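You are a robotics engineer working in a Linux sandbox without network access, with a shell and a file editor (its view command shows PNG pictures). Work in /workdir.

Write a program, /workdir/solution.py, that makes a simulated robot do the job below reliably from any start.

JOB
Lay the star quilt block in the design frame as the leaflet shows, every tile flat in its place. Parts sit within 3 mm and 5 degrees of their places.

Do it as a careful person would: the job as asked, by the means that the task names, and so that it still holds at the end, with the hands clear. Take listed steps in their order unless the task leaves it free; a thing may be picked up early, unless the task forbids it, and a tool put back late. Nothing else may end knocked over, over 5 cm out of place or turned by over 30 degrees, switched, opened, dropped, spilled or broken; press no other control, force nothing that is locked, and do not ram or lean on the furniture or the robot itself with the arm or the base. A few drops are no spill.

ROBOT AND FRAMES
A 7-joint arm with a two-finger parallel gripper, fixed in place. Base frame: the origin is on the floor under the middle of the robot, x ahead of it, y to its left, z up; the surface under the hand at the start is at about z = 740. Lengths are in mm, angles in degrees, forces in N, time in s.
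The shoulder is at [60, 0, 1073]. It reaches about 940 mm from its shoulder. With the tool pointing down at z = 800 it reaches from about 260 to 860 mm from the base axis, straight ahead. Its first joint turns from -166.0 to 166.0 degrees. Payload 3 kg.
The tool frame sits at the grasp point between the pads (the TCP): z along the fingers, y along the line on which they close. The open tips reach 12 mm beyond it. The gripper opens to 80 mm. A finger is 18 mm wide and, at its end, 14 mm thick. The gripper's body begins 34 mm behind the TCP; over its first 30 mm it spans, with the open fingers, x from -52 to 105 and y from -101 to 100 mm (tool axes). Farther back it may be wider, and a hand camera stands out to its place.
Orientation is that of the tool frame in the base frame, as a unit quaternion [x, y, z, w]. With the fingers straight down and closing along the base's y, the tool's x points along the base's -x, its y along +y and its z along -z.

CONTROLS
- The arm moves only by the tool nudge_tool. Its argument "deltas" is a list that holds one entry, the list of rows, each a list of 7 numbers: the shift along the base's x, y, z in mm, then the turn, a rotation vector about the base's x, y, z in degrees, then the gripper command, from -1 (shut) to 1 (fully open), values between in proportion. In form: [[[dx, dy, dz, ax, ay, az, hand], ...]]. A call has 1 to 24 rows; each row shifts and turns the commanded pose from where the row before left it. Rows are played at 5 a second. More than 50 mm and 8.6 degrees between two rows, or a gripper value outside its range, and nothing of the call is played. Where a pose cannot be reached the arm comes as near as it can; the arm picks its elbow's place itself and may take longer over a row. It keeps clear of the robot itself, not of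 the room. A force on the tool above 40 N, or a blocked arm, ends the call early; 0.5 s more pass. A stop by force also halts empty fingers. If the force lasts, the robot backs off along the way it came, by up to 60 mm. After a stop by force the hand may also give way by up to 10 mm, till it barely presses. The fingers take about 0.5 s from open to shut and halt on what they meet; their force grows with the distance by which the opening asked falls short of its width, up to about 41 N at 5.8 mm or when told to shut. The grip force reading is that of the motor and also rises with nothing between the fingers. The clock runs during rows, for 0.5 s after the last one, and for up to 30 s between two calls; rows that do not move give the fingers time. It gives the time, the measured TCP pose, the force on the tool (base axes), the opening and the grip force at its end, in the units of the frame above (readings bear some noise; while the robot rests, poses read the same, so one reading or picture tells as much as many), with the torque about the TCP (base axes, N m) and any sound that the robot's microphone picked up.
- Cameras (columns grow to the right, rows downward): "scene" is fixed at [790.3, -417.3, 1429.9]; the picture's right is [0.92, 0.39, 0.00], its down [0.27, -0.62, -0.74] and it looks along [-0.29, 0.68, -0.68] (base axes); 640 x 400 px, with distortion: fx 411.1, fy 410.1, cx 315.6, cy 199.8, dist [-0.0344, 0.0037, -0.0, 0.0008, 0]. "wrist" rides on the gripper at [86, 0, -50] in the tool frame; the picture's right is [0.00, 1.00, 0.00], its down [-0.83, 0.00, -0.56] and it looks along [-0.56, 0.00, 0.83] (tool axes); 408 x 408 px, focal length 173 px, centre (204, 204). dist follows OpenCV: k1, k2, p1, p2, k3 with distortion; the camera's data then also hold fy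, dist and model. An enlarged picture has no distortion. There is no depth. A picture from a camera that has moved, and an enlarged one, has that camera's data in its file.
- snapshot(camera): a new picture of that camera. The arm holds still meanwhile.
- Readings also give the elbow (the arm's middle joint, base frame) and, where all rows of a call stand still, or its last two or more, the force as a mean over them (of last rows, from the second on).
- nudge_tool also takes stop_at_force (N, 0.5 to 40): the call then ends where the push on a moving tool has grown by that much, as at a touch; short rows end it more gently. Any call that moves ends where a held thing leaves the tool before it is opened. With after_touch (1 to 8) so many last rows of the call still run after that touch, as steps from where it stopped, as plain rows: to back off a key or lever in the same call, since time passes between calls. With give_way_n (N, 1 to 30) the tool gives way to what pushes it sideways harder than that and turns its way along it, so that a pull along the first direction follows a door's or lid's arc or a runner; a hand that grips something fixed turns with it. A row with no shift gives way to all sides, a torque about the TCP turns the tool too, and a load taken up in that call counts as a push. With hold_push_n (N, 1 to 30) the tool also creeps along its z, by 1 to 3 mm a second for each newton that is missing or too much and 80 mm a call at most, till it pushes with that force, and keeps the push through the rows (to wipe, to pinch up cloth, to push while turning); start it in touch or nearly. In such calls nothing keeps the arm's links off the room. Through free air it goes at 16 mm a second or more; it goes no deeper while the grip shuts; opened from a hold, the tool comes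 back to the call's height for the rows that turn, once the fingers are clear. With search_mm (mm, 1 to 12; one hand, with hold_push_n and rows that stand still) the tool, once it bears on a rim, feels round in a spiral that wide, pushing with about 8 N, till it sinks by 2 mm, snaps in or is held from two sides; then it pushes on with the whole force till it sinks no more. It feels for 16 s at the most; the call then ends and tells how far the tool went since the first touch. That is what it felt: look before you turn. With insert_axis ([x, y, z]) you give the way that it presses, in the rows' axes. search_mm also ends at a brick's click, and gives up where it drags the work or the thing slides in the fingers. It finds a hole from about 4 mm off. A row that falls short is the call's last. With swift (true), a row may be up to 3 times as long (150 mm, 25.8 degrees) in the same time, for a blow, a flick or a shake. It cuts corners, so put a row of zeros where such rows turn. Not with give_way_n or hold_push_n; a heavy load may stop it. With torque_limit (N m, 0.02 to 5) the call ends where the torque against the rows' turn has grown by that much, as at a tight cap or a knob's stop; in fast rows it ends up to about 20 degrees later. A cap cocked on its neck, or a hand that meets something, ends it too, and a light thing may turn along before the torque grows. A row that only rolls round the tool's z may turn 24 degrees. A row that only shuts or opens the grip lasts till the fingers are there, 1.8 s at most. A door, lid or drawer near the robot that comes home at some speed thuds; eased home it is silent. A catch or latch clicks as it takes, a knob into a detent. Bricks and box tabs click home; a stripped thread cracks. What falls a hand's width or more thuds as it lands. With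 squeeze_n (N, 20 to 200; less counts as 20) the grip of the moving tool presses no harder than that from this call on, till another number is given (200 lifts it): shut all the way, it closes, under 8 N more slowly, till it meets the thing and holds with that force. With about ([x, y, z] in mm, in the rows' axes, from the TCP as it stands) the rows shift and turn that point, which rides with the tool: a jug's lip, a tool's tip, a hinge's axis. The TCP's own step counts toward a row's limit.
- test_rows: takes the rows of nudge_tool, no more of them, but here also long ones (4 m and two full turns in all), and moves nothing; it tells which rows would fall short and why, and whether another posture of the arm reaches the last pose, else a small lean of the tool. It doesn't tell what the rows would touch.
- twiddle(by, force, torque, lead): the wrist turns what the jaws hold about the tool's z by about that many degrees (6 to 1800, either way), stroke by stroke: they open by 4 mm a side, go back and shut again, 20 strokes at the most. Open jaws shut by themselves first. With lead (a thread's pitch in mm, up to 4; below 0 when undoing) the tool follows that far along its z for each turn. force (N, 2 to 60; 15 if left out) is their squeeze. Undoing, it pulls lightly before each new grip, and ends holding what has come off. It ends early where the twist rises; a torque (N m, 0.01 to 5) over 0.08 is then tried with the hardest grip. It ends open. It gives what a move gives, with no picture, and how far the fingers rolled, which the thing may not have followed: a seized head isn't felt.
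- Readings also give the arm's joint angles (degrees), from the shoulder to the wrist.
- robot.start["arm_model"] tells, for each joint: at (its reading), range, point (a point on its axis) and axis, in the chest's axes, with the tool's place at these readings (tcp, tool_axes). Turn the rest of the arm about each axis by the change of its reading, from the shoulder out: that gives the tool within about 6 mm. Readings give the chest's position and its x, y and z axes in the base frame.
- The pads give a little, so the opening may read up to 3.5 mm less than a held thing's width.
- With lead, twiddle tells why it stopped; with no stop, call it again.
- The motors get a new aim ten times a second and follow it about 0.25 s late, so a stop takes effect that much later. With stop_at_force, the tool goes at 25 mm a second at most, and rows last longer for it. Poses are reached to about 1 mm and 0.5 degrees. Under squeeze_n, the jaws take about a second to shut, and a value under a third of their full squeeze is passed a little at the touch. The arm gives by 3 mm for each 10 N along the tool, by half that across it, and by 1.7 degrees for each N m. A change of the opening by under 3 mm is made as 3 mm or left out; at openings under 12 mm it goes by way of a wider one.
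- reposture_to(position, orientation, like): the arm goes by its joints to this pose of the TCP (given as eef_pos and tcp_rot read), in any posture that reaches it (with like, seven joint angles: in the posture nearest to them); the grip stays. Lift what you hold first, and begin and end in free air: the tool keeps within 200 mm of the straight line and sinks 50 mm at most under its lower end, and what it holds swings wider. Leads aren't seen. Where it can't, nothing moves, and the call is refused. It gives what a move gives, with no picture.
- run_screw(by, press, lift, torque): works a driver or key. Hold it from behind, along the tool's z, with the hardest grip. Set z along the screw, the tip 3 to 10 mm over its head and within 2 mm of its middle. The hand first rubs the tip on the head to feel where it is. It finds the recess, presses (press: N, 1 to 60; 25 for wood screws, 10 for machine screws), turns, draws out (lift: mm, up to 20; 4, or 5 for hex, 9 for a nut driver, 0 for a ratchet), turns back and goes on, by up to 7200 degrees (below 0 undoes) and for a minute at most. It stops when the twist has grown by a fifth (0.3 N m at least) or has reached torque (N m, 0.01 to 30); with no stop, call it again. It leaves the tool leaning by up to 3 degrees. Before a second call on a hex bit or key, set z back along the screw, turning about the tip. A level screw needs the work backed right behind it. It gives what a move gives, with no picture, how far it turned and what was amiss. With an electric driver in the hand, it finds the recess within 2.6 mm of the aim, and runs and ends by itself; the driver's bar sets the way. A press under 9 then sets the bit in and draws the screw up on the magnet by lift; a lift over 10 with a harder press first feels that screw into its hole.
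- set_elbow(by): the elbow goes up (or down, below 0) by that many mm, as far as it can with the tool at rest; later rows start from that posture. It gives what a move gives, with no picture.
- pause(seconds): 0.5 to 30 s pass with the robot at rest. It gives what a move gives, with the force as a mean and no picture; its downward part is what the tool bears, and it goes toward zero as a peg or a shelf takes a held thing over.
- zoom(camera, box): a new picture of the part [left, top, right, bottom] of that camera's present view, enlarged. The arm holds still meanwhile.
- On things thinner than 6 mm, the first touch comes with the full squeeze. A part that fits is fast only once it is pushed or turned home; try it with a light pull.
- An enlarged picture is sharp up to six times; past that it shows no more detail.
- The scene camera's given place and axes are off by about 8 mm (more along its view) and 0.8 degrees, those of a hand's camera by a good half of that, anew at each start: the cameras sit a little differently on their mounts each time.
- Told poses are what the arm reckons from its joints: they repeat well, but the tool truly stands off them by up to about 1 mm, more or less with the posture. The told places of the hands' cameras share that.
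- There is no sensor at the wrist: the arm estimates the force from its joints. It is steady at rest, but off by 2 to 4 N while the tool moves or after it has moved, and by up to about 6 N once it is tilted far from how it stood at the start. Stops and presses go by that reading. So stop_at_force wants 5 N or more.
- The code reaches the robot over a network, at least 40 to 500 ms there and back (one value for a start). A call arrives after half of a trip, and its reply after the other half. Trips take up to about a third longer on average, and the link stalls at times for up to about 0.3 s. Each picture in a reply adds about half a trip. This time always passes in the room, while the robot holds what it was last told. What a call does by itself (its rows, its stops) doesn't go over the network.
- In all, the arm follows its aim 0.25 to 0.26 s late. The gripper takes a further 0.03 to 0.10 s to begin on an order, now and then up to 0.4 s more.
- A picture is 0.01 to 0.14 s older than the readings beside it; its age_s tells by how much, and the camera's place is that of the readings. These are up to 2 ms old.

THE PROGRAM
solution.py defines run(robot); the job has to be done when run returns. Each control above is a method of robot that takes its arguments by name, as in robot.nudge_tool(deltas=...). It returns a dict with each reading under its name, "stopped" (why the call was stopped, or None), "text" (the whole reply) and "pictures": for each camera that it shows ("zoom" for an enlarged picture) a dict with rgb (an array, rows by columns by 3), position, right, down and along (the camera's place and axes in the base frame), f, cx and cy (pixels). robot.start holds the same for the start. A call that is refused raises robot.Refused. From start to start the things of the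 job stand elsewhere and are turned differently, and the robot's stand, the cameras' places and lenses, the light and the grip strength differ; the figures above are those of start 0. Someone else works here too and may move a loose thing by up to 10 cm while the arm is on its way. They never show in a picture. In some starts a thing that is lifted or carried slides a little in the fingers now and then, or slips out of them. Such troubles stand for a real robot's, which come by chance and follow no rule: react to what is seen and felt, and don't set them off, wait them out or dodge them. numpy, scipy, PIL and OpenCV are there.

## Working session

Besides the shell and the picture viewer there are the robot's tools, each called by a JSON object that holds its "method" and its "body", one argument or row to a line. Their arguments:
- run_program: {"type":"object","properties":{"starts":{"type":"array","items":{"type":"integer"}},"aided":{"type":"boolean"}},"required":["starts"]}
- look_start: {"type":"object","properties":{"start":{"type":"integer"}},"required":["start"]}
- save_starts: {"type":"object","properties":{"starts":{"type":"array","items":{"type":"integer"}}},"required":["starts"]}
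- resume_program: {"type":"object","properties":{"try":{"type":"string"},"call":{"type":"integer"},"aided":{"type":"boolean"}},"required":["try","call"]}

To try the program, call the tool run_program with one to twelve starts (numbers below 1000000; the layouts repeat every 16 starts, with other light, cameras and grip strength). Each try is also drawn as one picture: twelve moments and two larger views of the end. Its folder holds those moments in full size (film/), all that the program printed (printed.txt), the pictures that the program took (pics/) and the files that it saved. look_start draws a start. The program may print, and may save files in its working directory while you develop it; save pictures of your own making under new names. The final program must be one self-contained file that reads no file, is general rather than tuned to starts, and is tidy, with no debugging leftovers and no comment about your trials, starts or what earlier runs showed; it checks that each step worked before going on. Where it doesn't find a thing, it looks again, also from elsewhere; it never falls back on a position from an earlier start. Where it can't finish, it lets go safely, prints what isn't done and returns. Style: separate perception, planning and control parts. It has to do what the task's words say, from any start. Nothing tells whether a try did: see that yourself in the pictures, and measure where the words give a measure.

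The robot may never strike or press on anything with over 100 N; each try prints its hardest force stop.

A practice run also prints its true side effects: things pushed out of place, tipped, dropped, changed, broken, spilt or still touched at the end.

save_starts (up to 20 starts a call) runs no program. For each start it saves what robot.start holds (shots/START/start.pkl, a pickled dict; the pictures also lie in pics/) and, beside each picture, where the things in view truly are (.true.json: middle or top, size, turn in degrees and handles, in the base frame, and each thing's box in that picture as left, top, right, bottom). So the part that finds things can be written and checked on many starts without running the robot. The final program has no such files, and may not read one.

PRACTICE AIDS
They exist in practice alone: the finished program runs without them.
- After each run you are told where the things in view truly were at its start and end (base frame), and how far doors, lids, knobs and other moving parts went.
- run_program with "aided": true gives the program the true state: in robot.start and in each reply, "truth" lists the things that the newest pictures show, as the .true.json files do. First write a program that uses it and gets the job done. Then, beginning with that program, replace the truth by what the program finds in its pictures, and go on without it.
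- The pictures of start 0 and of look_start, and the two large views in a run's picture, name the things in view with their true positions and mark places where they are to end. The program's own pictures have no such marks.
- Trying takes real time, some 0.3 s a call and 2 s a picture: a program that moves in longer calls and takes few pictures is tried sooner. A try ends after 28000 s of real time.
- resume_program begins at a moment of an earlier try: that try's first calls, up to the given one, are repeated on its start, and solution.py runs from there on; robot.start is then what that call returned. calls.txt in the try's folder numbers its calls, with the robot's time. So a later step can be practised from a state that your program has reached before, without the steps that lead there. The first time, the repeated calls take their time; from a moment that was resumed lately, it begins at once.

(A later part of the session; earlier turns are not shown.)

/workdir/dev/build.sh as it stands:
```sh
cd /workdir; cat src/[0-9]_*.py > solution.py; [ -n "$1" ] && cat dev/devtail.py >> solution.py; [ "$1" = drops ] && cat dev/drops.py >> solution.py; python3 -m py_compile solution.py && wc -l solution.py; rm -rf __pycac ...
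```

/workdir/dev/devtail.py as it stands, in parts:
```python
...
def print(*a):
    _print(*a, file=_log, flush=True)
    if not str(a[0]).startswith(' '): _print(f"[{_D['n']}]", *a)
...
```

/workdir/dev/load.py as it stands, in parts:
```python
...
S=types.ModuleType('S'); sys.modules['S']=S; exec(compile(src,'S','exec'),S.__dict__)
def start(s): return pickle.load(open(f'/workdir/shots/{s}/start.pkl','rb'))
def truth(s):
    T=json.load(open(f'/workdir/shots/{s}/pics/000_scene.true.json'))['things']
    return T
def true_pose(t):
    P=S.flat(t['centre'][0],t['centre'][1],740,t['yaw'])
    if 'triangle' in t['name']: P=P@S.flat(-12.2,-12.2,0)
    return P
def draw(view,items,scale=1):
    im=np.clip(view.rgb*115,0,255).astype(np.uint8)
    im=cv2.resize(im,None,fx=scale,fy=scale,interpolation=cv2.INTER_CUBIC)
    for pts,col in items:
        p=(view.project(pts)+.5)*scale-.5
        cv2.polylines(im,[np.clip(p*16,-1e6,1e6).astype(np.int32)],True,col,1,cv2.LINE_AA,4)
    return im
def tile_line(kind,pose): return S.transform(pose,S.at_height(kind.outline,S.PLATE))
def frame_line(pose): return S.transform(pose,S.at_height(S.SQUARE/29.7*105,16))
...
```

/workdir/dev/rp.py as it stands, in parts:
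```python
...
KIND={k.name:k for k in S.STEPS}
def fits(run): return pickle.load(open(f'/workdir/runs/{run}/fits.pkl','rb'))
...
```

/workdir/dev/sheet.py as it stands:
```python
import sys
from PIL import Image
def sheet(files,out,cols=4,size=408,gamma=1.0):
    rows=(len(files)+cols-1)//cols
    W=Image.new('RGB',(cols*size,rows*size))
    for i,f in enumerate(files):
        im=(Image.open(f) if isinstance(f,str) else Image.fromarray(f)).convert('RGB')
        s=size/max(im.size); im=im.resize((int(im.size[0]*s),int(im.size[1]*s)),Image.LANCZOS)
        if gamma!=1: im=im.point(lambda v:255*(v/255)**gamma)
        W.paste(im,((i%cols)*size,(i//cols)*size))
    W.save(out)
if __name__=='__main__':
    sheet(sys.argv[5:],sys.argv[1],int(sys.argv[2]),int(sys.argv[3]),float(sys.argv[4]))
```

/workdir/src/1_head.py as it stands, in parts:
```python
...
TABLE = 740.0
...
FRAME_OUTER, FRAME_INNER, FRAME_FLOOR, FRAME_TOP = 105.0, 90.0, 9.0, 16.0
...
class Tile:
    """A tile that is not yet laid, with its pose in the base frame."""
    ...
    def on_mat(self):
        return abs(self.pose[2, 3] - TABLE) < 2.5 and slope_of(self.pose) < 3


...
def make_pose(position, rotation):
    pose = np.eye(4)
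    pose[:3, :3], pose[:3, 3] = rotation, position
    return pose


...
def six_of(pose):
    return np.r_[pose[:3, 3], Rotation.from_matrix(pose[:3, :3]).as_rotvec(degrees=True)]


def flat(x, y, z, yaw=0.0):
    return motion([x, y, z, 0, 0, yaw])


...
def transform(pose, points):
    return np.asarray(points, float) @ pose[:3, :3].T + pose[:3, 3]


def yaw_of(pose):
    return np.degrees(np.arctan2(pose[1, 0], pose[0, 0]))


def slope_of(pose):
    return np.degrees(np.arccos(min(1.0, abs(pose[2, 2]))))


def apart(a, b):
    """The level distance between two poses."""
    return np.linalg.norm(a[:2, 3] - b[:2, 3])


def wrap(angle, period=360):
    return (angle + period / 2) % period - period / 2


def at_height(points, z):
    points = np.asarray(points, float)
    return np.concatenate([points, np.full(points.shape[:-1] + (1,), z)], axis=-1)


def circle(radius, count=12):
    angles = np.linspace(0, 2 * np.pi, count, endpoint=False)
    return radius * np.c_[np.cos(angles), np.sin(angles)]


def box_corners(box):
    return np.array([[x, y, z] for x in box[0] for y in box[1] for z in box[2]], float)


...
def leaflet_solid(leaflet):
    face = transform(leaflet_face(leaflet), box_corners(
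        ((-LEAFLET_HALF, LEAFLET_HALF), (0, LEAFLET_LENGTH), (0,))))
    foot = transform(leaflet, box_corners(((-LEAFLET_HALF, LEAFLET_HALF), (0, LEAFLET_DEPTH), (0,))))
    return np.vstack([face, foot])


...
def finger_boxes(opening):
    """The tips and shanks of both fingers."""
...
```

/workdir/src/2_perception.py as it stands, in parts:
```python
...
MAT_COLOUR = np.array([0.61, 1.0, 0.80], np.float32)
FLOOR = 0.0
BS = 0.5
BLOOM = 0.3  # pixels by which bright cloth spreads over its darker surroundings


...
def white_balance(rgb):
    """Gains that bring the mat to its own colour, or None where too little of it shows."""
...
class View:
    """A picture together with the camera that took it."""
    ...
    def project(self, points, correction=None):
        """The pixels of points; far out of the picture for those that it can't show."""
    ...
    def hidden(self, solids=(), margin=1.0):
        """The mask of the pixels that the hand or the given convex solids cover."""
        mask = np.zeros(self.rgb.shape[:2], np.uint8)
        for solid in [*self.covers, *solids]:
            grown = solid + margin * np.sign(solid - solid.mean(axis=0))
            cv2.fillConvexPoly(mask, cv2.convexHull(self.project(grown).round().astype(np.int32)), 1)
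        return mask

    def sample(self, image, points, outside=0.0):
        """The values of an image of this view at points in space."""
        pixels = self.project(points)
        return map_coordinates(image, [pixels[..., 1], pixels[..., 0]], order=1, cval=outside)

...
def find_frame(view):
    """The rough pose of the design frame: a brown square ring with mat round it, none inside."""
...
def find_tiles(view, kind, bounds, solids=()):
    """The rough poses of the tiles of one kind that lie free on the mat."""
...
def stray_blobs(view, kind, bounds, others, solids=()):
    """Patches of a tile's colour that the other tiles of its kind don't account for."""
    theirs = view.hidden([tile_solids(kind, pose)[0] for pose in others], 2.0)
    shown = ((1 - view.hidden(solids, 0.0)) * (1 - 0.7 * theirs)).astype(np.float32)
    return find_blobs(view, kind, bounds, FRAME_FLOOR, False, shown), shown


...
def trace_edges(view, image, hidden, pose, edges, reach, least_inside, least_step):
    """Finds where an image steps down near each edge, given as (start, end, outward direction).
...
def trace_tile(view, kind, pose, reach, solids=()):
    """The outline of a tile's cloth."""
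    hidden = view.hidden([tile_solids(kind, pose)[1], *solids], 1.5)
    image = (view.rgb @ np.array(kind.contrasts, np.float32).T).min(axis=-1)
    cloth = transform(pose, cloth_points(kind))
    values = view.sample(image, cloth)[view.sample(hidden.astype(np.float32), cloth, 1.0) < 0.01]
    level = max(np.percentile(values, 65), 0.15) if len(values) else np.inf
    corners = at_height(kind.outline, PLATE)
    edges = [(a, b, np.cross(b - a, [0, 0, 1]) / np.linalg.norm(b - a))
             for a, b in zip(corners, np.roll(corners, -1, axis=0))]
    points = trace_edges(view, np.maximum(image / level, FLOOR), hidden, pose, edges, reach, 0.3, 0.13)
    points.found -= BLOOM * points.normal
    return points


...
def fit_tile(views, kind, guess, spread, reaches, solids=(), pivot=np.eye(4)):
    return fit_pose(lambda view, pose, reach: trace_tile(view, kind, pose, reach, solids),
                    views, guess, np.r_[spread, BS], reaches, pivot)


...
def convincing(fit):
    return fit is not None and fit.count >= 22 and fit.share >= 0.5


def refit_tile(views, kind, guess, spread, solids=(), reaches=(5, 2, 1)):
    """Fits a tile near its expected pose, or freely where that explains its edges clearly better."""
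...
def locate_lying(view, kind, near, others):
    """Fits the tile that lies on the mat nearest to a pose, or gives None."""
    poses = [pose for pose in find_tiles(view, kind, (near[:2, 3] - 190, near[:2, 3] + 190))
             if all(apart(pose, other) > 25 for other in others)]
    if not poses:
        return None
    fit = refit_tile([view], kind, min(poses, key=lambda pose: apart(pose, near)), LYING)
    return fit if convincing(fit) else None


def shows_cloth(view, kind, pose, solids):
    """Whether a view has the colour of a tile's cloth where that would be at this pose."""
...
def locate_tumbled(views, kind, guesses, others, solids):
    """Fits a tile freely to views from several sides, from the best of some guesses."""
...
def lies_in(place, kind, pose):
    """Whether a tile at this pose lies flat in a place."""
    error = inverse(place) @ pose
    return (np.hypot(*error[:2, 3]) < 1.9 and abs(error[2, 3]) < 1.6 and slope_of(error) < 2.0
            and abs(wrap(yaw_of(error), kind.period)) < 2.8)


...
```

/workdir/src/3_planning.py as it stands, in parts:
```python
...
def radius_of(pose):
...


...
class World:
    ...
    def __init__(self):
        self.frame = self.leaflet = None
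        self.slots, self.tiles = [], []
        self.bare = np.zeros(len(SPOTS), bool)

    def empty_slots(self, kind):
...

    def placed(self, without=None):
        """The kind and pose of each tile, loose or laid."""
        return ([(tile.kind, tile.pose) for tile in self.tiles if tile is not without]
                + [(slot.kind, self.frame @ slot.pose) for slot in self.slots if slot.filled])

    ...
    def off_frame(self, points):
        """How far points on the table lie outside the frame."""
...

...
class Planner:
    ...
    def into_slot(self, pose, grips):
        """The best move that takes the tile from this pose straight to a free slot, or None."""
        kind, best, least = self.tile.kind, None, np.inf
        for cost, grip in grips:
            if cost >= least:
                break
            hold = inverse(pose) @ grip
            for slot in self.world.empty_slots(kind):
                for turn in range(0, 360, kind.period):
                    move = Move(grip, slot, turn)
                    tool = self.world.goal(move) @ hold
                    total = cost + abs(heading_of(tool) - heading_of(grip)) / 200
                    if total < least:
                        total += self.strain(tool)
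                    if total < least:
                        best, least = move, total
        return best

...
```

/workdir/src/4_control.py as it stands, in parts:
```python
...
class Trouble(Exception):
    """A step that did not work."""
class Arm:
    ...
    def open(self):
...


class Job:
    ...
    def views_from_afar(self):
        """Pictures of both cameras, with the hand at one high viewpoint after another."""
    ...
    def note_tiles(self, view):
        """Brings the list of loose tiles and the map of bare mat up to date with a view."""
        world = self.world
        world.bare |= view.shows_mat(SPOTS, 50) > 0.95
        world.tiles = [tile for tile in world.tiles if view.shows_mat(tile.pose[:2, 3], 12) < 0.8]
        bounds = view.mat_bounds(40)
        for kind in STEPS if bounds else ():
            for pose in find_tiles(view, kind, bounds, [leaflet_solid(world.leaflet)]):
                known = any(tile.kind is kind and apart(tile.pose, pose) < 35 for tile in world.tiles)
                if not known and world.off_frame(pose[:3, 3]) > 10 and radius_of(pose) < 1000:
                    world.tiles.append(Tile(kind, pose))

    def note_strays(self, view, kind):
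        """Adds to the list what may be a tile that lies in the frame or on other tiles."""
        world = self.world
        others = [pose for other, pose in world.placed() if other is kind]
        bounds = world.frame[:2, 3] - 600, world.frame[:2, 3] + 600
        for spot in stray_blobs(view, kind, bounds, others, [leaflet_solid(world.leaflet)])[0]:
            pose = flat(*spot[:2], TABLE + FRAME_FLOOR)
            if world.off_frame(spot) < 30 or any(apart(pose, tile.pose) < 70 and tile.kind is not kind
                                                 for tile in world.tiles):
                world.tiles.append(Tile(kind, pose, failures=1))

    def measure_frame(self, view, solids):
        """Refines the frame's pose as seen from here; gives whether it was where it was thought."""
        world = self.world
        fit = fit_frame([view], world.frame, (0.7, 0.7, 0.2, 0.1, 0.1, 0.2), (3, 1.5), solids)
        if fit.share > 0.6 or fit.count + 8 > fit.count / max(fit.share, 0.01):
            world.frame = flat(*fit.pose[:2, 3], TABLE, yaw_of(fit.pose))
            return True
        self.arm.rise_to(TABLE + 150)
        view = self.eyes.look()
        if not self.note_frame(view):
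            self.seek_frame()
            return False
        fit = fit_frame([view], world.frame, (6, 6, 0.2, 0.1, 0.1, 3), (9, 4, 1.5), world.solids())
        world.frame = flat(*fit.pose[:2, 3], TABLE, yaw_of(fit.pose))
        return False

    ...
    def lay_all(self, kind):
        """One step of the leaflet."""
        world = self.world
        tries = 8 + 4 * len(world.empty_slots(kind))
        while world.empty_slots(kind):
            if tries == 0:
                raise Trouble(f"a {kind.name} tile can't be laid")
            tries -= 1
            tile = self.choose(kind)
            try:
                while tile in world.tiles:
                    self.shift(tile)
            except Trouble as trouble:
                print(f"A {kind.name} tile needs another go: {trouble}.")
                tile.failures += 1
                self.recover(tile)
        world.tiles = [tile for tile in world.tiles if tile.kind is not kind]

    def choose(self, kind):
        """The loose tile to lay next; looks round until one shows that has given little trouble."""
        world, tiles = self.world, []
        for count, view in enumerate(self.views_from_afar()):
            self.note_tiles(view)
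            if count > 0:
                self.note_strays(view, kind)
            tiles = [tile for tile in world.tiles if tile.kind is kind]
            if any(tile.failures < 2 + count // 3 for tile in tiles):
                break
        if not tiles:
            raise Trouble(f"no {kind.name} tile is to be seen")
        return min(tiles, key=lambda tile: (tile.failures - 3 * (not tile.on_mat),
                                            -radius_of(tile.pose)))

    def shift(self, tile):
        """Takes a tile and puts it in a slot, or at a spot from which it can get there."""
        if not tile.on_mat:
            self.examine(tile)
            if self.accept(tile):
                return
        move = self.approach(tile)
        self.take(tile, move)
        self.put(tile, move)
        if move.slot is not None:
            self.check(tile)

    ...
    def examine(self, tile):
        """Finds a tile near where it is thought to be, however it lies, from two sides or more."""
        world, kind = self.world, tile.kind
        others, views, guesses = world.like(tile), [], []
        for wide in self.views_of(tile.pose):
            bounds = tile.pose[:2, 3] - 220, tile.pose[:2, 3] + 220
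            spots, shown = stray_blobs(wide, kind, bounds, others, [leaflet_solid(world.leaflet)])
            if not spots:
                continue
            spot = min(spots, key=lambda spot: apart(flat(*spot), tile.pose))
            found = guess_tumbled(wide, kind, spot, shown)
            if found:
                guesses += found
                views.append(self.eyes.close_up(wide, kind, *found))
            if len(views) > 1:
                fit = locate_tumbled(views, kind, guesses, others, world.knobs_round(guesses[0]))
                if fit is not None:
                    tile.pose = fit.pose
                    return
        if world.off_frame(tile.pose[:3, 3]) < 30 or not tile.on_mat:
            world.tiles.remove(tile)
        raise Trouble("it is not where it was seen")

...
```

```bash
cd /workdir; python3 - <<'EOF'
p='src/2_perception.py'; s=open(p).read()
s=s.replace('''FLOOR = 0.0
BS = 0.5
BLOOM = 0.3  # pixels by which bright cloth spreads over its darker surroundings
''','''BLOOM = 0.8  # pixels by which blur and glare may move the edges of a cloth
''')
s=s.replace("np.r_[spread, BS]","np.r_[spread, BLOOM]")
s=s.replace('''    points = trace_edges(view, np.maximum(image / level, FLOOR), hidden, pose, edges, reach, 0.3, 0.13)
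    points.found -= BLOOM * points.normal
    return points
''','''    return trace_edges(view, np.maximum(image / level, 0.15), hidden, pose, edges, reach, 0.3, 0.13)
''')
s=s.replace('''    return fit if convincing(fit) else None


def shows_cloth''','''    return fit if convincing(fit) and lies_on_mat(fit.pose) else None


def shows_cloth''')
s=s.replace('''    return (np.hypot(*error[:2, 3]) < 1.9 and abs(error[2, 3]) < 1.6 and slope_of(error) < 2.0
            and abs(wrap(yaw_of(error), kind.period)) < 2.8)''','''    return (np.hypot(*error[:2, 3]) < 1.9 and abs(error[2, 3]) < 1.9 and slope_of(error) < 2.2
            and abs(wrap(yaw_of(error), kind.period)) < 2.8)''')
open(p,'w').write(s)

p='src/1_head.py'; s=open(p).read()
s=s.replace('''        return abs(self.pose[2, 3] - TABLE) < 2.5 and slope_of(self.pose) < 3
''','''        return lies_on_mat(self.pose)
''')
s=s.replace('''def apart(a, b):''','''def lies_on_mat(pose):
    return abs(pose[2, 3] - TABLE) < 2.5 and slope_of(pose) < 3


def apart(a, b):''')
open(p,'w').write(s)

p='src/3_planning.py'; s=open(p).read()
s=s.replace('''        self.slots, self.tiles = [], []
''','''        self.slots, self.tiles = [], []
        self.searched = []
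''')
s=s.replace('''    def placed(self, without=None):''','''    def loose(self, kind):
        return [tile for tile in self.tiles if tile.kind is kind]

    def open_slots(self, tile):
        """The empty slots for a tile on which no other tile has fallen."""
        return [slot for slot in self.empty_slots(tile.kind)
                if all(apart(self.frame @ slot.pose, other.pose) > 45
                       for other in self.tiles if other is not tile)]

    def placed(self, without=None):''')
s=s.replace("            for slot in self.world.empty_slots(kind):\n                for turn","            for slot in self.world.open_slots(self.tile):\n                for turn")
open(p,'w').write(s)

p='src/4_control.py'; s=open(p).read()
old=s[s.index('    def note_strays('):s.index('    def measure_frame(')]
new='''    def note_strays(self, view, kind):
        """Adds to the list what may be a tile that lies in the frame or on other tiles."""
        world = self.world
        others = [pose for other, pose in world.placed() if other is kind]
        bounds = world.frame[:2, 3] - 600, world.frame[:2, 3] + 600
        poses = [flat(*spot[:2], TABLE + FRAME_FLOOR) for spot in stray_blobs(
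            view, kind, bounds, others, [leaflet_solid(world.leaflet)])[0]]
        strays = [Tile(kind, pose, 1 + 2 * sum(apart(pose, place) < 45 for place in world.searched))
                  for pose in poses if world.off_frame(pose[:3, 3]) < 30
                  or any(apart(pose, tile.pose) < 70 for tile in world.tiles)]
        world.tiles += sorted(strays, key=lambda tile: tile.failures)[:1]

'''
s=s.replace(old,new)
old=s[s.index('    def choose('):s.index('    def shift(')]
new='''    def choose(self, kind):
        """The loose tile to lay next; looks round until one shows that has given little trouble."""
        world = self.world
        for count, view in enumerate(self.views_from_afar()):
            self.note_tiles(view)
            if count > 0 and len(world.loose(kind)) < len(world.empty_slots(kind)):
                self.note_strays(view, kind)
            if any(tile.failures < 2 + count for tile in world.loose(kind)):
                break
        if not world.loose(kind):
            raise Trouble(f"no {kind.name} tile is to be seen")
        return min(world.loose(kind),
                   key=lambda tile: (tile.failures - 3 * (not tile.on_mat), -radius_of(tile.pose)))

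'''
s=s.replace(old,new)
s=s.replace('''        if world.off_frame(tile.pose[:3, 3]) < 30 or not tile.on_mat:
            world.tiles.remove(tile)
''','''        world.searched.append(tile.pose)
        world.tiles.remove(tile)
''')
s=s.replace('''        world.tiles = [tile for tile in world.tiles if tile.kind is not kind]
''','''        world.tiles, world.searched = [tile for tile in world.tiles if tile.kind is not kind], []
''')
open(p,'w').write(s)
EOF
cd dev; python3 an13.py; cat > an20.py <<'EOF'
from rp import *
from multiprocessing import Pool
cv2.setNumThreads(1)
def one(a):
    run,e=a; k=KIND[e['kind']]; vs=[view(run,vd) for vd in e['views']]
    f=S.locate_tumbled(vs,k,e['guesses'],e['others'],e['solids'])
    if f is None: return f"{run} {e['view']['n']} {k.name} {len(vs)} None"
    t=min((t for t in e['truth'] if t['name'].startswith(e['kind'])),key=lambda t:S.apart(true_pose(t),f.pose))
    c=S.transform(f.pose,[12.2,12.2,11.5] if k.period==360 else [0,0,11.5])
    return f"{run} {e['view']['n']} {k.name} {len(vs)} {f.count} {f.share:.2f} err {(c-t['centre']).round(1)} sl {S.slope_of(f.pose):.1f}/{t['tilt']}"
if __name__=='__main__':
    jobs=[(r,e) for r in sorted(os.path.basename(x) for x in glob.glob('/workdir/runs/015*')) for e in fits(r) if e['what']=='tumbled' and len(e['views'])==2 and e['view']['n']<425]
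    with Pool(2) as p: print(*p.map(one,jobs,1),sep='\n')
EOF
python3 an20.py
```

```text
yellow [0.46 0.65 0.87 0.95 0.99] [0.94 0.94 0.95 0.96 0.99]
red [-0.14  0.9   0.97  0.97  0.99] [0.96 0.96 0.97 0.97 0.99]
cream [0.13 0.28 0.7  0.86 0.97] [0.7  0.74 0.84 0.92 0.97]
blue [0.98 0.98 0.98 0.99 1.  ] [0.98 0.98 0.98 0.99 0.99]
start18 24 yellow 94 0.86 like 0.99 0.98 d [ 0.3 -0.2  0.2 -0.1 -1.  -0. ] err [0.6 0.1 0.3] 0.4 sl 1.2 tilt 1
start18 121 red 56 0.81 like 0.60 0.99 d [-0.1 -0.  -0.1 -0.   0.1 -3.9] err [ 0.9 -0.6 -0.4] 0.6 sl 0.1 tilt 0
start18 153 cream 64 1.00 like 0.28 0.97 d [-0.5 -0.6 -0.8  0.2  0.5 -0.7] err [-0.2  0.3  1.8] 0.6 sl 0.7 tilt 0
start23 115 red 39 0.71 like 0.99 0.99 d [-0.2  0.2 -0.4  0.6  1.2  0.5] err [-1.8 -0.2 -0.3] -0.5 sl 1.3 tilt 0
start23 254 blue 104 1.00 like 1.00 1.00 d [-0.1  0.2 -0.1  0.8  0.3 -0.3] err [-1.1  0.5  0.5] -0.7 sl 0.9 tilt 0
start25 126 cream 65 0.92 like 0.13 0.97 d [-0.5 -0.7 -1.1 -1.   0.7  3.4] err [0.5 0.3 2. ] -1.8 sl 1.6 tilt 1
start25 186 cream 75 0.82 like 0.19 0.98 d [-1.6 -1.7 -9.8 -6.1  6.2  3.3] err [-1.8  0.8 10.3] -1.6 sl 8.7 tilt 9
start25 193 cream 82 0.92 like 0.55 0.74 d [ 3.7  3.7 -2.8  4.3 -4.7 -1.7] err [ 1.  -1.2  8.8] -3.3 sl 12.6 tilt 11
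start25 199 cream 79 0.92 like 0.34 0.84 d [ 2.5  3.2  0.1  8.6 -7.8 -2.5] err [ 3.4 -0.8 -4.2] -3.0 sl 6.0 tilt 1
start26 24 yellow 100 0.86 like 0.85 0.94 d [ 0.2 -0.  -0.2 -0.3  0.  -1.6] err [1.8 0.1 1.2] 0.8 sl 0.2 tilt 0
start27 24 yellow 102 0.95 like 0.46 0.99 d [-0.2  0.  -0.3 -0.  -0.2 -4.5] err [-1.4  0.9  0.7] -1.4 sl 0.4 tilt 0
start27 108 red 58 0.81 like -0.14 0.97 d [-0.1  0.  -5.1 -0.7  0.8 -2.9] err [-2.1  2.   1.1] -1.1 sl 1.0 tilt 2
015_start17 160 cream 2 157 0.67 err [-1.   0.9  1.2] sl 1.6/0
015_start17 187 cream 2 151 0.64 err [-0.5  1.1 -0.1] sl 1.4/0
015_start17 214 cream 2 210 0.91 err [-0.8  0.8  0.2] sl 0.1/0
015_start17 233 cream 2 145 0.82 err [-0.4  0.6  0.9] sl 32.1/30
015_start17 349 blue 2 188 0.77 err [ 0.3  1.2 -0. ] sl 13.2/13
015_start17 405 red 2 183 0.78 err [-1.3  0.7  2.2] sl 0.2/0
015_start17 421 red 2 159 0.68 err [-1.   0.9  1.6] sl 0.9/0
015_start200 28 yellow 2 203 0.63 err [-1.3 -1.5  0.6] sl 1.4/0
015_start200 74 red 2 173 0.76 err [-1.  -1.5  0.1] sl 0.8/0
015_start200 93 red 2 155 0.68 err [-0.4 -2.4  1.7] sl 17.6/18
015_start200 281 blue 2 213 0.91 err [-0.6 -1.3  0.4] sl 18.5/18
015_start200 364 blue 2 197 0.75 err [-1.4 -1.1  0.4] sl 19.5/19
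015_start201 28 yellow 2 227 0.71 err [1.5 0.4 1.4] sl 0.2/0
015_start201 150 cream 2 227 1.00 err [1.5 0.3 0.5] sl 0.3/0
015_start201 188 cream 2 219 0.99 err [1.3 0.3 1.5] sl 15.1/15
015_start202 48 red 2 155 0.78 err [-1.4  0.6  1.6] sl 0.3/0
015_start202 108 red 2 178 0.78 err [-1.4  1.1  1.2] sl 3.3/3
015_start202 269 blue 2 275 0.96 err [-1.1  0.6  0.8] sl 23.2/23
015_start202 309 blue 2 274 0.86 err [-0.9  1.4  1.7] sl 18.2/19
015_start202 349 blue 2 261 0.92 err [-1.5  0.3  1.4] sl 25.9/26
015_start203 88 red 2 135 0.74 err [-1.3 -0.3  0.2] sl 12.1/12
015_start203 131 red 2 159 0.82 err [-0.7 -1.4  0.2] sl 0.2/0
015_start203 209 cream 2 187 0.82 err [-1.1 -0.8  0.3] sl 13.8/14
015_start204 66 red 2 151 0.73 err [0.8 1.  1.2] sl 19.8/20
015_start204 106 red 2 162 0.70 err [1.7 0.2 0.6] sl 1.0/0
015_start204 152 red 2 140 0.61 err [1.9 1.  0.7] sl 1.5/2
015_start204 234 cream 2 196 0.82 err [1.5 0.9 1.5] sl 11.2/11
015_start204 321 blue 2 226 0.77 err [1.2 0.4 0.3] sl 9.5/9
```

```bash
cd /workdir; python3 - <<'EOF'
p='src/3_planning.py'; s=open(p).read()
s=s.replace('''    def open_slots(self, tile):''','''    def sighting(self, kind, pose):
        """A newly seen tile; it counts as troublesome where a search has been in vain before."""
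        return Tile(kind, pose, 2 * sum(apart(pose, place) < 45 for place in self.searched))

    def open_slots(self, tile):''')
open(p,'w').write(s)
p='src/4_control.py'; s=open(p).read()
s=s.replace("world.tiles.append(Tile(kind, pose))","world.tiles.append(world.sighting(kind, pose))")
s=s.replace('''        strays = [Tile(kind, pose, 1 + 2 * sum(apart(pose, place) < 45 for place in world.searched))
                  for pose in poses if world.off_frame(pose[:3, 3]) < 30
''','''        strays = [world.sighting(kind, pose) for pose in poses if world.off_frame(pose[:3, 3]) < 30
''')
open(p,'w').write(s)
EOF
grep -B22 -A3 "not where" runs/015_start203/log.txt | cut -c1-190; grep -B12 "blue tile needs" runs/010_start18/log.txt | cut -c1-190; grep -h "tiles@" runs/015_start203/log.txt | cut -c1-200
```

```text
    refit@301 blue sp1.5 d [-0.16  0.19  0.46 -0.09 -0.08 -0.02] 110 1.00 z 740.0 sl 0.2 0.2s | truth off [-0.7 -0.3 -0. ] -0.2 tilt 0
  #302 382.2 rows 2 d [ 0.   0.  47.5] at [716.4, 186.9, 808.0] F [-0.2, 1.3, -0.9] w 11.8 q [ 13  44   3  94  -3  42 -18] 
  #303 384.6 rows 9 d [-259.5  286.8   -0.8] at [457.5, 473.8, 807.4] F [-0.4, 1.6, 0.2] w 11.8 q [ 42  35   8 111  -8  34  16] 
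    held@305 blue d [-0.01 -0.12 -0.04 -0.11 -0.16 -0.06] 104 0.96 like 1.00 0.1s | truth off [-1.2 -0.5  0.6] -0.3 tilt 0
    frame@304 d [ 0.42 -0.15 -0.01  0.    0.01 -0.07] 48 1.00 at [455.13 387.67  43.61]
  #306 386.9 rows 6 d [  0.5   0.  -26.5] at [458.4, 474.0, 781.5] F [0.6, 1.6, 0.3] w 11.8 q [ 43  38   7 110  -8  32  16] 
    held@308 blue d [-0.13 -0.07 -0.02  0.09  0.14  0.08] 105 0.97 like 1.00 0.1s | truth off [-1.1 -1.1  0.7] -0.2 tilt 0
    frame@307 d [ 0.27 -0.09  0.03 -0.03 -0.   -0.02] 45 1.00 at [455.38 387.78  43.59]
  #309 388.9 rows 5 d [  0.2   0.  -11.9] at [457.8, 473.7, 769.8] F [-0.7, 0.6, 4.1] w 11.8 q [ 43  40   7 110  -8  31  16] 
   release; in frame [59.84 60.25  9.15 -0.19  0.06 -0.32] bias -0.0 -0.7 0.2
  #310 389.9 rows 1 d [0. 0. 0.] at [457.9, 473.7, 769.0] F [-0.7, 1.7, 1.9] w 25.2 q [ 43  40   7 110  -8  31  16] 
  #311 391.0 rows 2 d [ 0.   0.  40.6] at [457.9, 473.0, 809.4] F [1.1, 2.0, 0.9] w 25.2 q [ 42  35   8 111  -8  35  16] 
    frame@312 d [-0.05  0.11  0.06 -0.04 -0.01  0.01] 66 1.00 at [455.27 387.82  43.6 ]
    refit@313 blue sp1.5 d [ 0.33 -0.03 -0.13  0.12 -0.08  0.06] 160 1.00 z 749.0 sl 0.1 0.2s | truth off [-0.5 -1.1  0. ] 0.3 tilt 0
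   tiles@314 3.0s
  #315 396.5 rows 6 d [  1.7 -80.6 224.9] at [459.6, 392.4, 1034.7] F [0.2, 1.4, 0.2] w 25.2 q [ 34   4  11 119  -1  57   0] 
   tiles@316 b(268,602) 3.0s
  #317 401.3 rows 5 d [  -4.4   67.7 -180. ] at [454.9, 460.8, 855.2] F [0.4, 2.3, 1.0] w 25.2 q [ 41  28   8 115  -7  38   5] 
  #319 404.9 rows 11 d [ 0.1 -0.  -0.1] at [455.7, 460.8, 854.5] F [-0.4, 1.4, 0.6] w 25.2 q [ 26  30  24 114 -18  39 -68] 
  #321 410.5 rows 21 d [-0.1 -0.   0.1] at [455.5, 460.6, 855.0] F [-0.2, 1.6, 0.4] w 25.2 q [ 54  28  -4 115   3  37  78] 
  #323 416.7 rows 24 d [-0. -0. -0.] at [455.1, 460.5, 854.4] F [-0.1, 2.2, 0.0] w 25.2 q [ 21  31  29 114 -24  40 -95] 
  #324 418.3 rows 5 d [0.  0.  0.1] at [455.6, 460.8, 854.9] F [0.6, 1.4, 1.0] w 25.2 q [  14   34   37  113  -30   42 -131] 
A blue tile needs another go: it is not where it was seen.
   tiles@326 b(268,602) 3.0s
   plan blue at [268. 602.  18.] r 637 roll 230 tilt 0 strain 0.0 -> slot 12 [540. 386.] roll 198 strain 0.0 0.1s
  #327 425.0 rows 10 d [-187.3  142.1  -46. ] at [268.8, 601.8, 808.1] F [-0.7, 0.5, -0.1] w 25.2 q [ 51  39  20 106 -21  38 -36] 
  #439 927.1 rows 1 d [0. 0. 0.] at [438.4, 343.1, 769.2] F [2.1, 0.5, 3.6] w 25.1 q [ 55  29 -11 133  16  20  41] 
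  #440 929.2 rows 2 d [ 0.   0.  37.3] at [439.1, 342.2, 805.5] F [-1.2, -0.1, 0.1] w 25.1 q [ 57  23 -13 134  14  24  43] 
    frame@441 d [-0.19  0.17 -0.05  0.01  0.03  0.05] 35 1.00 at [449.83 426.06  37.21]
    refit@442 blue sp1.5 d [-0.23 -0.89 -0.53 -0.22  0.26  0.07] 160 1.00 z 748.9 sl 0.1 0.2s | truth off [-0.4 -0.4 -0.1] 0.3 tilt 0
   tiles@443 c(385,395)!! c(223,336)!!! 2.6s
  #444 936.2 rows 8 d [ -0.3  70.9 227.7] at [439.0, 413.5, 1034.5] F [-0.1, 0.6, -0.5] w 25.1 q [ 55   4  -8 119   1  57  -1] 
   tiles@445 c(385,395)!! c(223,336)!!! 2.6s
  #446 941.3 rows 5 d [  19.8   84.9 -180.1] at [458.8, 498.5, 854.3] F [0.2, 0.1, 0.2] w 25.1 q [ 58  32  -7 107   6  41  -4] 
  #448 945.5 rows 11 d [-0.  -0.  -0.1] at [458.9, 498.6, 854.2] F [-0.7, -0.1, 0.4] w 25.1 q [ 44  32   8 107  -6  42 -76] 
  #450 951.8 rows 21 d [-0.1 -0.1 -0. ] at [458.6, 498.1, 853.7] F [-0.4, 0.5, 0.9] w 25.1 q [ 72  34 -22 107  18  42  68] 
  #452 958.7 rows 24 d [-0.  0.  0.] at [459.8, 497.9, 854.4] F [-0.6, 0.3, 1.2] w 25.1 q [  39   33   13  107  -11   42 -104] 
  #453 960.6 rows 5 d [-0.2  0.1 -0.1] at [459.0, 498.2, 853.8] F [-0.2, -0.4, 0.1] w 25.1 q [  32   34   21  107  -18   43 -139] 
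A blue tile needs another go: it is not where it was seen.
   tiles@12 y(596,158) r(654,-14) r(636,296) r(248,316) c(482,142) c(406,638) c(210,452) b(778,112) b(716,184) b(318,692) 2.4s
   tiles@13 y(596,158) r(654,-14) r(636,296) r(248,316) c(482,142) c(406,638) c(210,452) b(778,112) b(716,184) b(318,692) 2.5s
   tiles@33 r(654,-14) r(636,296) r(248,316) c(482,142) c(406,638) c(210,452) b(778,112) b(716,184) b(318,692) 2.7s
   tiles@53 r(654,-14) r(248,316) c(482,142) c(406,638) c(210,452) b(778,112) b(716,184) b(318,692) 2.7s
   tiles@73 r(248,316) c(482,142) c(406,638) c(210,452) b(778,112) b(716,184) b(318,692) 3.1s
   tiles@85 r(448,412)! c(482,142) c(406,638) c(210,452) b(778,112) b(716,184) b(318,692) 2.9s
   tiles@113 c(482,142) c(406,638) c(210,452) b(778,112) b(716,184) b(318,692) c(4,598) b(284,528) 3.2s
   tiles@115 c(482,142) c(406,638) c(210,452) b(778,112) b(716,184) b(318,692) c(4,598) b(284,528) 2.7s
   tiles@116 c(482,142) c(406,638) c(210,452) b(778,112) b(716,184) b(318,692) c(4,598) b(284,528) r(128,582) 3.0s
   tiles@128 c(482,142) c(406,638) c(210,452) b(778,112) b(716,184) b(318,692) c(4,598) b(284,528) r(349,449)! 3.0s
   tiles@154 c(482,142) c(406,638) c(210,452) b(778,112) b(716,184) b(318,692) c(4,598) b(284,528) 3.0s
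   tiles@174 c(482,142) c(210,452) b(778,112) b(716,184) b(318,692) c(4,598) b(284,528) 3.0s
   tiles@194 c(482,142) c(210,452) b(778,112) b(716,184) b(318,692) b(284,528) 2.9s
   tiles@206 c(482,142) c(354,389)! b(778,112) b(716,184) b(318,692) b(284,528) 3.0s
   tiles@234 c(482,142) b(778,112) b(716,184) b(318,692) b(284,528) 2.6s
   tiles@254 b(778,112) b(716,184) b(318,692) 2.6s
   tiles@274 b(778,112) b(716,184) 2.9s
   tiles@294 b(716,184) 2.7s
   tiles@314 3.0s
   tiles@316 b(268,602) 3.0s
   tiles@326 b(268,602) 3.0s
```

```bash
cd /workdir; python3 - <<'EOF'
p='src/4_control.py'; s=open(p).read()
s=s.replace('''            if count > 0 and len(world.loose(kind)) < len(world.empty_slots(kind)):
                self.note_strays(view, kind)
''','''            missing = len(world.loose(kind)) < len(world.empty_slots(kind))
            if missing and count > (0 if world.searched else 4):
                self.note_strays(view, kind)
''')
open(p,'w').write(s)
EOF
cd dev; cat > bench2.py <<'EOF'
from load import *
import os
from multiprocessing import Pool
cv2.setNumThreads(1)
def one(s):
    d=start(s); T=truth(s); frame=true_pose(T[0])
    tool=S.make_pose(d['eef_pos'],S.Rotation.from_quat(d['tcp_rot']).as_matrix()); pic=d['pictures']['wrist']
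    g=S.white_balance(pic['rgb'])
    if g is None: return s,'NOGAIN',[]
    v=S.View(pic,np.eye(4),g,tool,[S.transform(tool,S.box_corners(b)) for b in [*S.finger_boxes(80),S.PALM]])
    hid=v.hidden().astype(np.float32); out=[]; sh=[]
    for t in T:
        if 'tile' not in t['name']: continue
        k=[k for k in S.STEPS if t['name'].startswith(k.name)][0]; P=true_pose(t)
        if v.sample(hid,S.transform(P,S.at_height(1.4*k.outline,8)),1.0).max()>0 or S.apart(P,v.pose)>260: continue
        f=S.locate_lying(v,k,P,[])
        if f is None or S.apart(f.pose,P)>20: out.append((k.name,t['centre'],f and S.six_of(f.pose)))
        else: sh.append((k.name,f.share))
    F=S.find_frame(v)
    if F is None or S.apart(F,frame)>20: out.append(('frame',F is None,S.apart(frame,v.pose)))
    return s,out,sh
if __name__=='__main__':
    ss=[int(a) for a in sys.argv[1:]] or sorted(int(x) for x in os.listdir('/workdir/shots')); SH=[]
    with Pool(2) as p:
        for s,o,sh in p.imap(one,ss):
            SH+=sh
            if o: print(s,o,flush=True)
    for k in S.STEPS: print(k.name,sum(n==k.name for n,x in SH),np.percentile([x for n,x in SH if n==k.name],[0,5,50]))
EOF
time python3 bench2.py
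```

```text
4 [('frame', False, np.float64(614.8302611290371))]
17 [('frame', True, np.float64(462.4140244413009))]
101 [('frame', True, np.float64(467.83640302994803))]
105 [('frame', True, np.float64(442.56259444286525))]
118 [('frame', True, np.float64(589.8859974605263))]
133 [('frame', True, np.float64(497.4679185635994))]
156 [('yellow', [515.0, 133.0, 751.0], None)]
158 [('frame', False, np.float64(659.0910179937214))]
160 [('frame', True, np.float64(437.3321049271366))]
171 [('yellow', [597.0, 161.0, 751.0], None)]
172 [('yellow', [515.0, 133.0, 751.0], None)]
yellow 14 [0.62 0.65 0.74]
red 52 [0.7  0.71 0.78]
cream 52 [0.61 1.   1.  ]
blue 43 [1. 1. 1.]
real	1m29.471s
user	2m52.285s
sys	0m2.150s
```

```bash
cd /workdir/dev; cat > an21.py <<'EOF'
from load import *
ims=[]
for s in (156,171,172,4,158):
    d=start(s); T=truth(s)
    tool=S.make_pose(d['eef_pos'],S.Rotation.from_quat(d['tcp_rot']).as_matrix()); pic=d['pictures']['wrist']
    v=S.View(pic,np.eye(4),S.white_balance(pic['rgb']),tool,[S.transform(tool,S.box_corners(b)) for b in [*S.finger_boxes(80),S.PALM]])
    if s in(4,158):
        ims.append(draw(v,[(frame_line(S.find_frame(v)),(255,0,255))],2)); continue
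    P=true_pose([t for t in T if t['name'].startswith('yellow')][0]); k=S.YELLOW
    ps=S.find_tiles(v,k,(P[:2,3]-190,P[:2,3]+190)); print(s,len(ps))
    x,y=v.project(P[:3,3]).astype(int); box=lambda im,sc=1: im[(y-40)*sc:(y+40)*sc,max(0,x-40)*sc:(x+40)*sc]
    if ps:
        f=S.refit_tile([v],k,ps[0],S.LYING); g=S.fit_tile([v],k,ps[0],S.LYING,(5,2,1)); print(S.six_of(f.pose),f.count,f.share,S.six_of(g.pose),g.count,g.share)
        im=draw(v,[(tile_line(k,f.pose),(255,0,255))],6)
        for u in S.trace_tile(v,k,g.pose,1).found: cv2.circle(im,(int((u[0]+.5)*6),int((u[1]+.5)*6)),1,(0,255,255),-1)
        ims.append(box(im,6))
    else: ims.append(box(pic['rgb']))
    im=(v.rgb@np.array(k.contrasts,np.float32).T).min(-1); ims.append(np.dstack([np.clip(box(im)*150+80,0,255).astype(np.uint8)]*3))
sheet(ims,'/tmp/a.png',4,400)
EOF
python3 an21.py
```

```text
156 1
[514.03 128.31 736.91   1.81  -9.86  50.53] 129 0.80625 [512.93 127.21 739.96   0.25  -0.3   51.04] 111 0.69375
171 1
[596.71 161.95 740.03  -3.89   2.48  47.  ] 126 0.7875 [595.87 161.56 740.    -0.09   0.12  48.16] 102 0.6375
172 1
[517.26 133.06 739.76   8.19   1.7   51.38] 129 0.80625 [517.74 132.39 739.99   0.28  -0.07  50.66] 109 0.68125
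```

View /tmp/a.png

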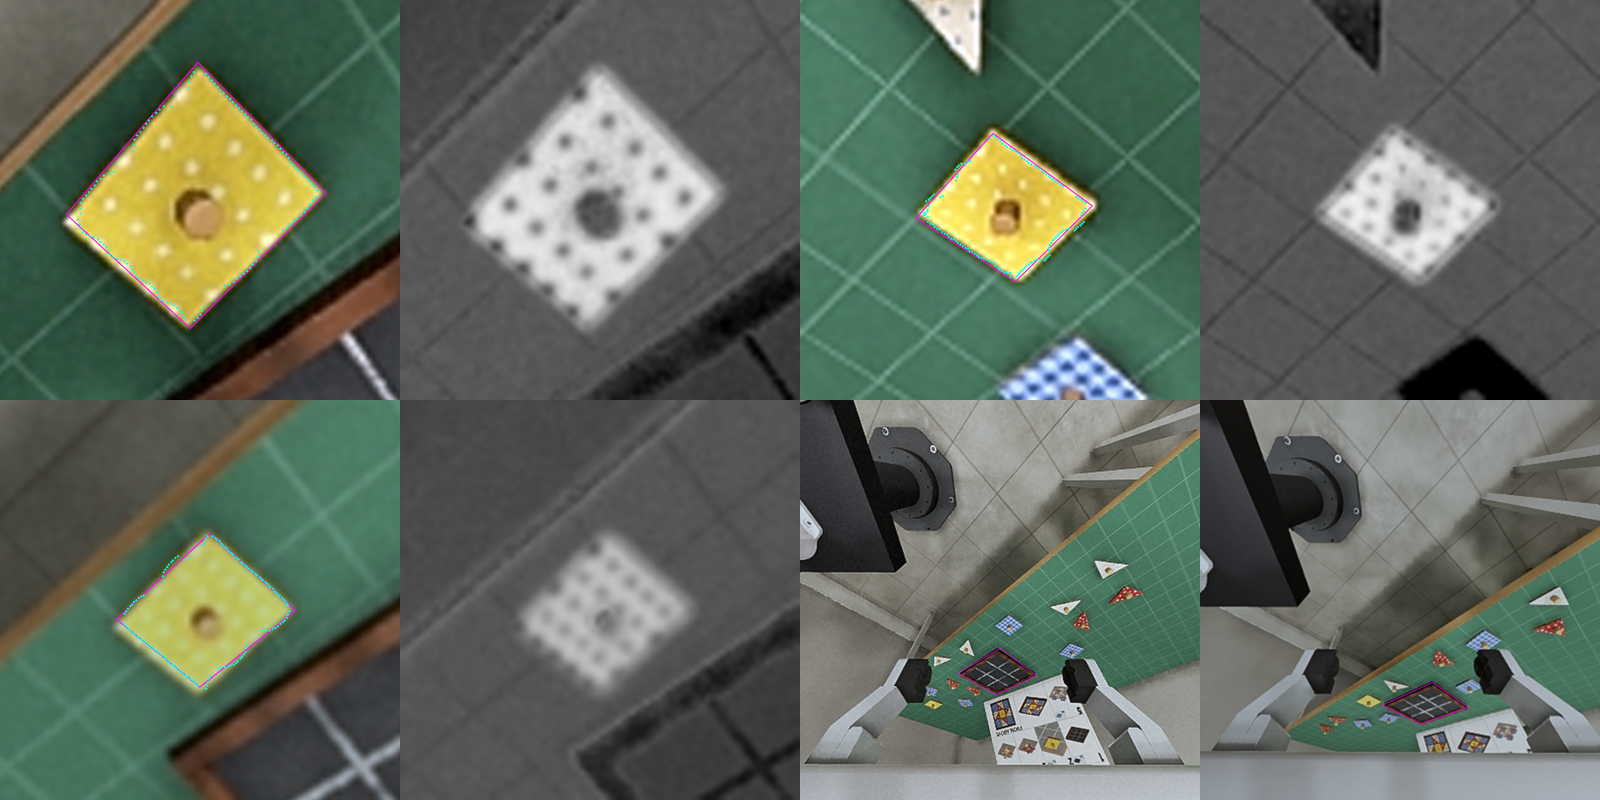

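```bash
cd /workdir/dev; python3 - <<'EOF'
from load import *
import os
R=[]
for s in sorted(int(x) for x in os.listdir('/workdir/shots')):
    d=start(s); T=truth(s); j=d['arm_model']
    if not R: print(d.keys(), {k:(v if k!='joints' else v[:2]) for k,v in j.items()} if isinstance(j,dict) else j[:2])
    R.append([*d['chest position'],T[0]['centre'][2],T[0]['size'][0],sum('tile' in t['name'] for t in T),d['pictures']['wrist']['f'],d['pictures']['scene']['f'],*d['eef_pos']])
R=np.array(R); print(R.min(0),R.max(0))
EOF
cd ..; sh dev/build.sh; awk 'length>100{print FILENAME": "FNR": "length}' src/*.py; python3 -m pyflakes solution.py 2>&1 | head
```

```text
dict_keys(['stopped', 'text', 'clock', 'eef_pos', 'tcp_rot', 'wrist_force', 'wrist_torque', 'grip_width', 'finger_force', 'joint angles', 'elbow', 'chest position', 'chest axes', 'pictures', 'arm_model']) {'at': [50.47, 1.2, 0.18, 130.01, 0.04, 48.8, 50.74], 'range': [[-164.0, 164.0], [-99.0, 99.0], [-164.0, 164.0], [6.0, 174.0], [-164.0, 164.0], [-33.0, 179.0], [-209.0, 119.0]], 'point': [[60.0, 0.0, 0.0], [60.0, 0.0, 0.0], [64.2, 5.1, 315.9], [116.5, 68.9, 314.2], [334.1, 334.3, 123.3], [334.1, 334.3, 123.3], [389.9, 402.3, 16.3]], 'axis': [[0.0, 0.0, 1.0], [-0.7712, 0.6365, 0.0], [0.0133, 0.0161, 0.9998], [-0.7733, 0.6341, 0.0001], [0.477, 0.5818, -0.6588], [-0.773, 0.6344, 0.0006], [-0.0005, 0.0003, -1.0]], 'slides': [False, False, False, False, False, False, False], 'tcp': [389.9, 402.4, -83.7], 'tool_axes': [[-1.0, 0.002, 0.0005], [0.002, 1.0, 0.0003], [-0.0005, 0.0003, -1.0]]}
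[  -0.3   -0.3 1072.8  748.   210.    12.   173.3  322.4  -96.5 -120.7  977.5] [   0.3    0.2 1073.3  748.   210.    13.   173.3  516.4  552.   529.7 1086.6]
1599 solution.py
src/1_head.py: 35: 103
src/1_head.py: 167: 101
src/1_head.py: 201: 101
src/2_perception.py: 64: 101
src/2_perception.py: 243: 106
src/2_perception.py: 458: 101
src/2_perception.py: 479: 101
src/2_perception.py: 570: 103
src/2_perception.py: 572: 104
src/3_planning.py: 11: 102
src/3_planning.py: 125: 102
src/3_planning.py: 153: 104
src/3_planning.py: 154: 102
src/3_planning.py: 258: 104
src/3_planning.py: 278: 103
src/4_control.py: 217: 102
src/4_control.py: 365: 102
python3.13: No module named pyflakes
```

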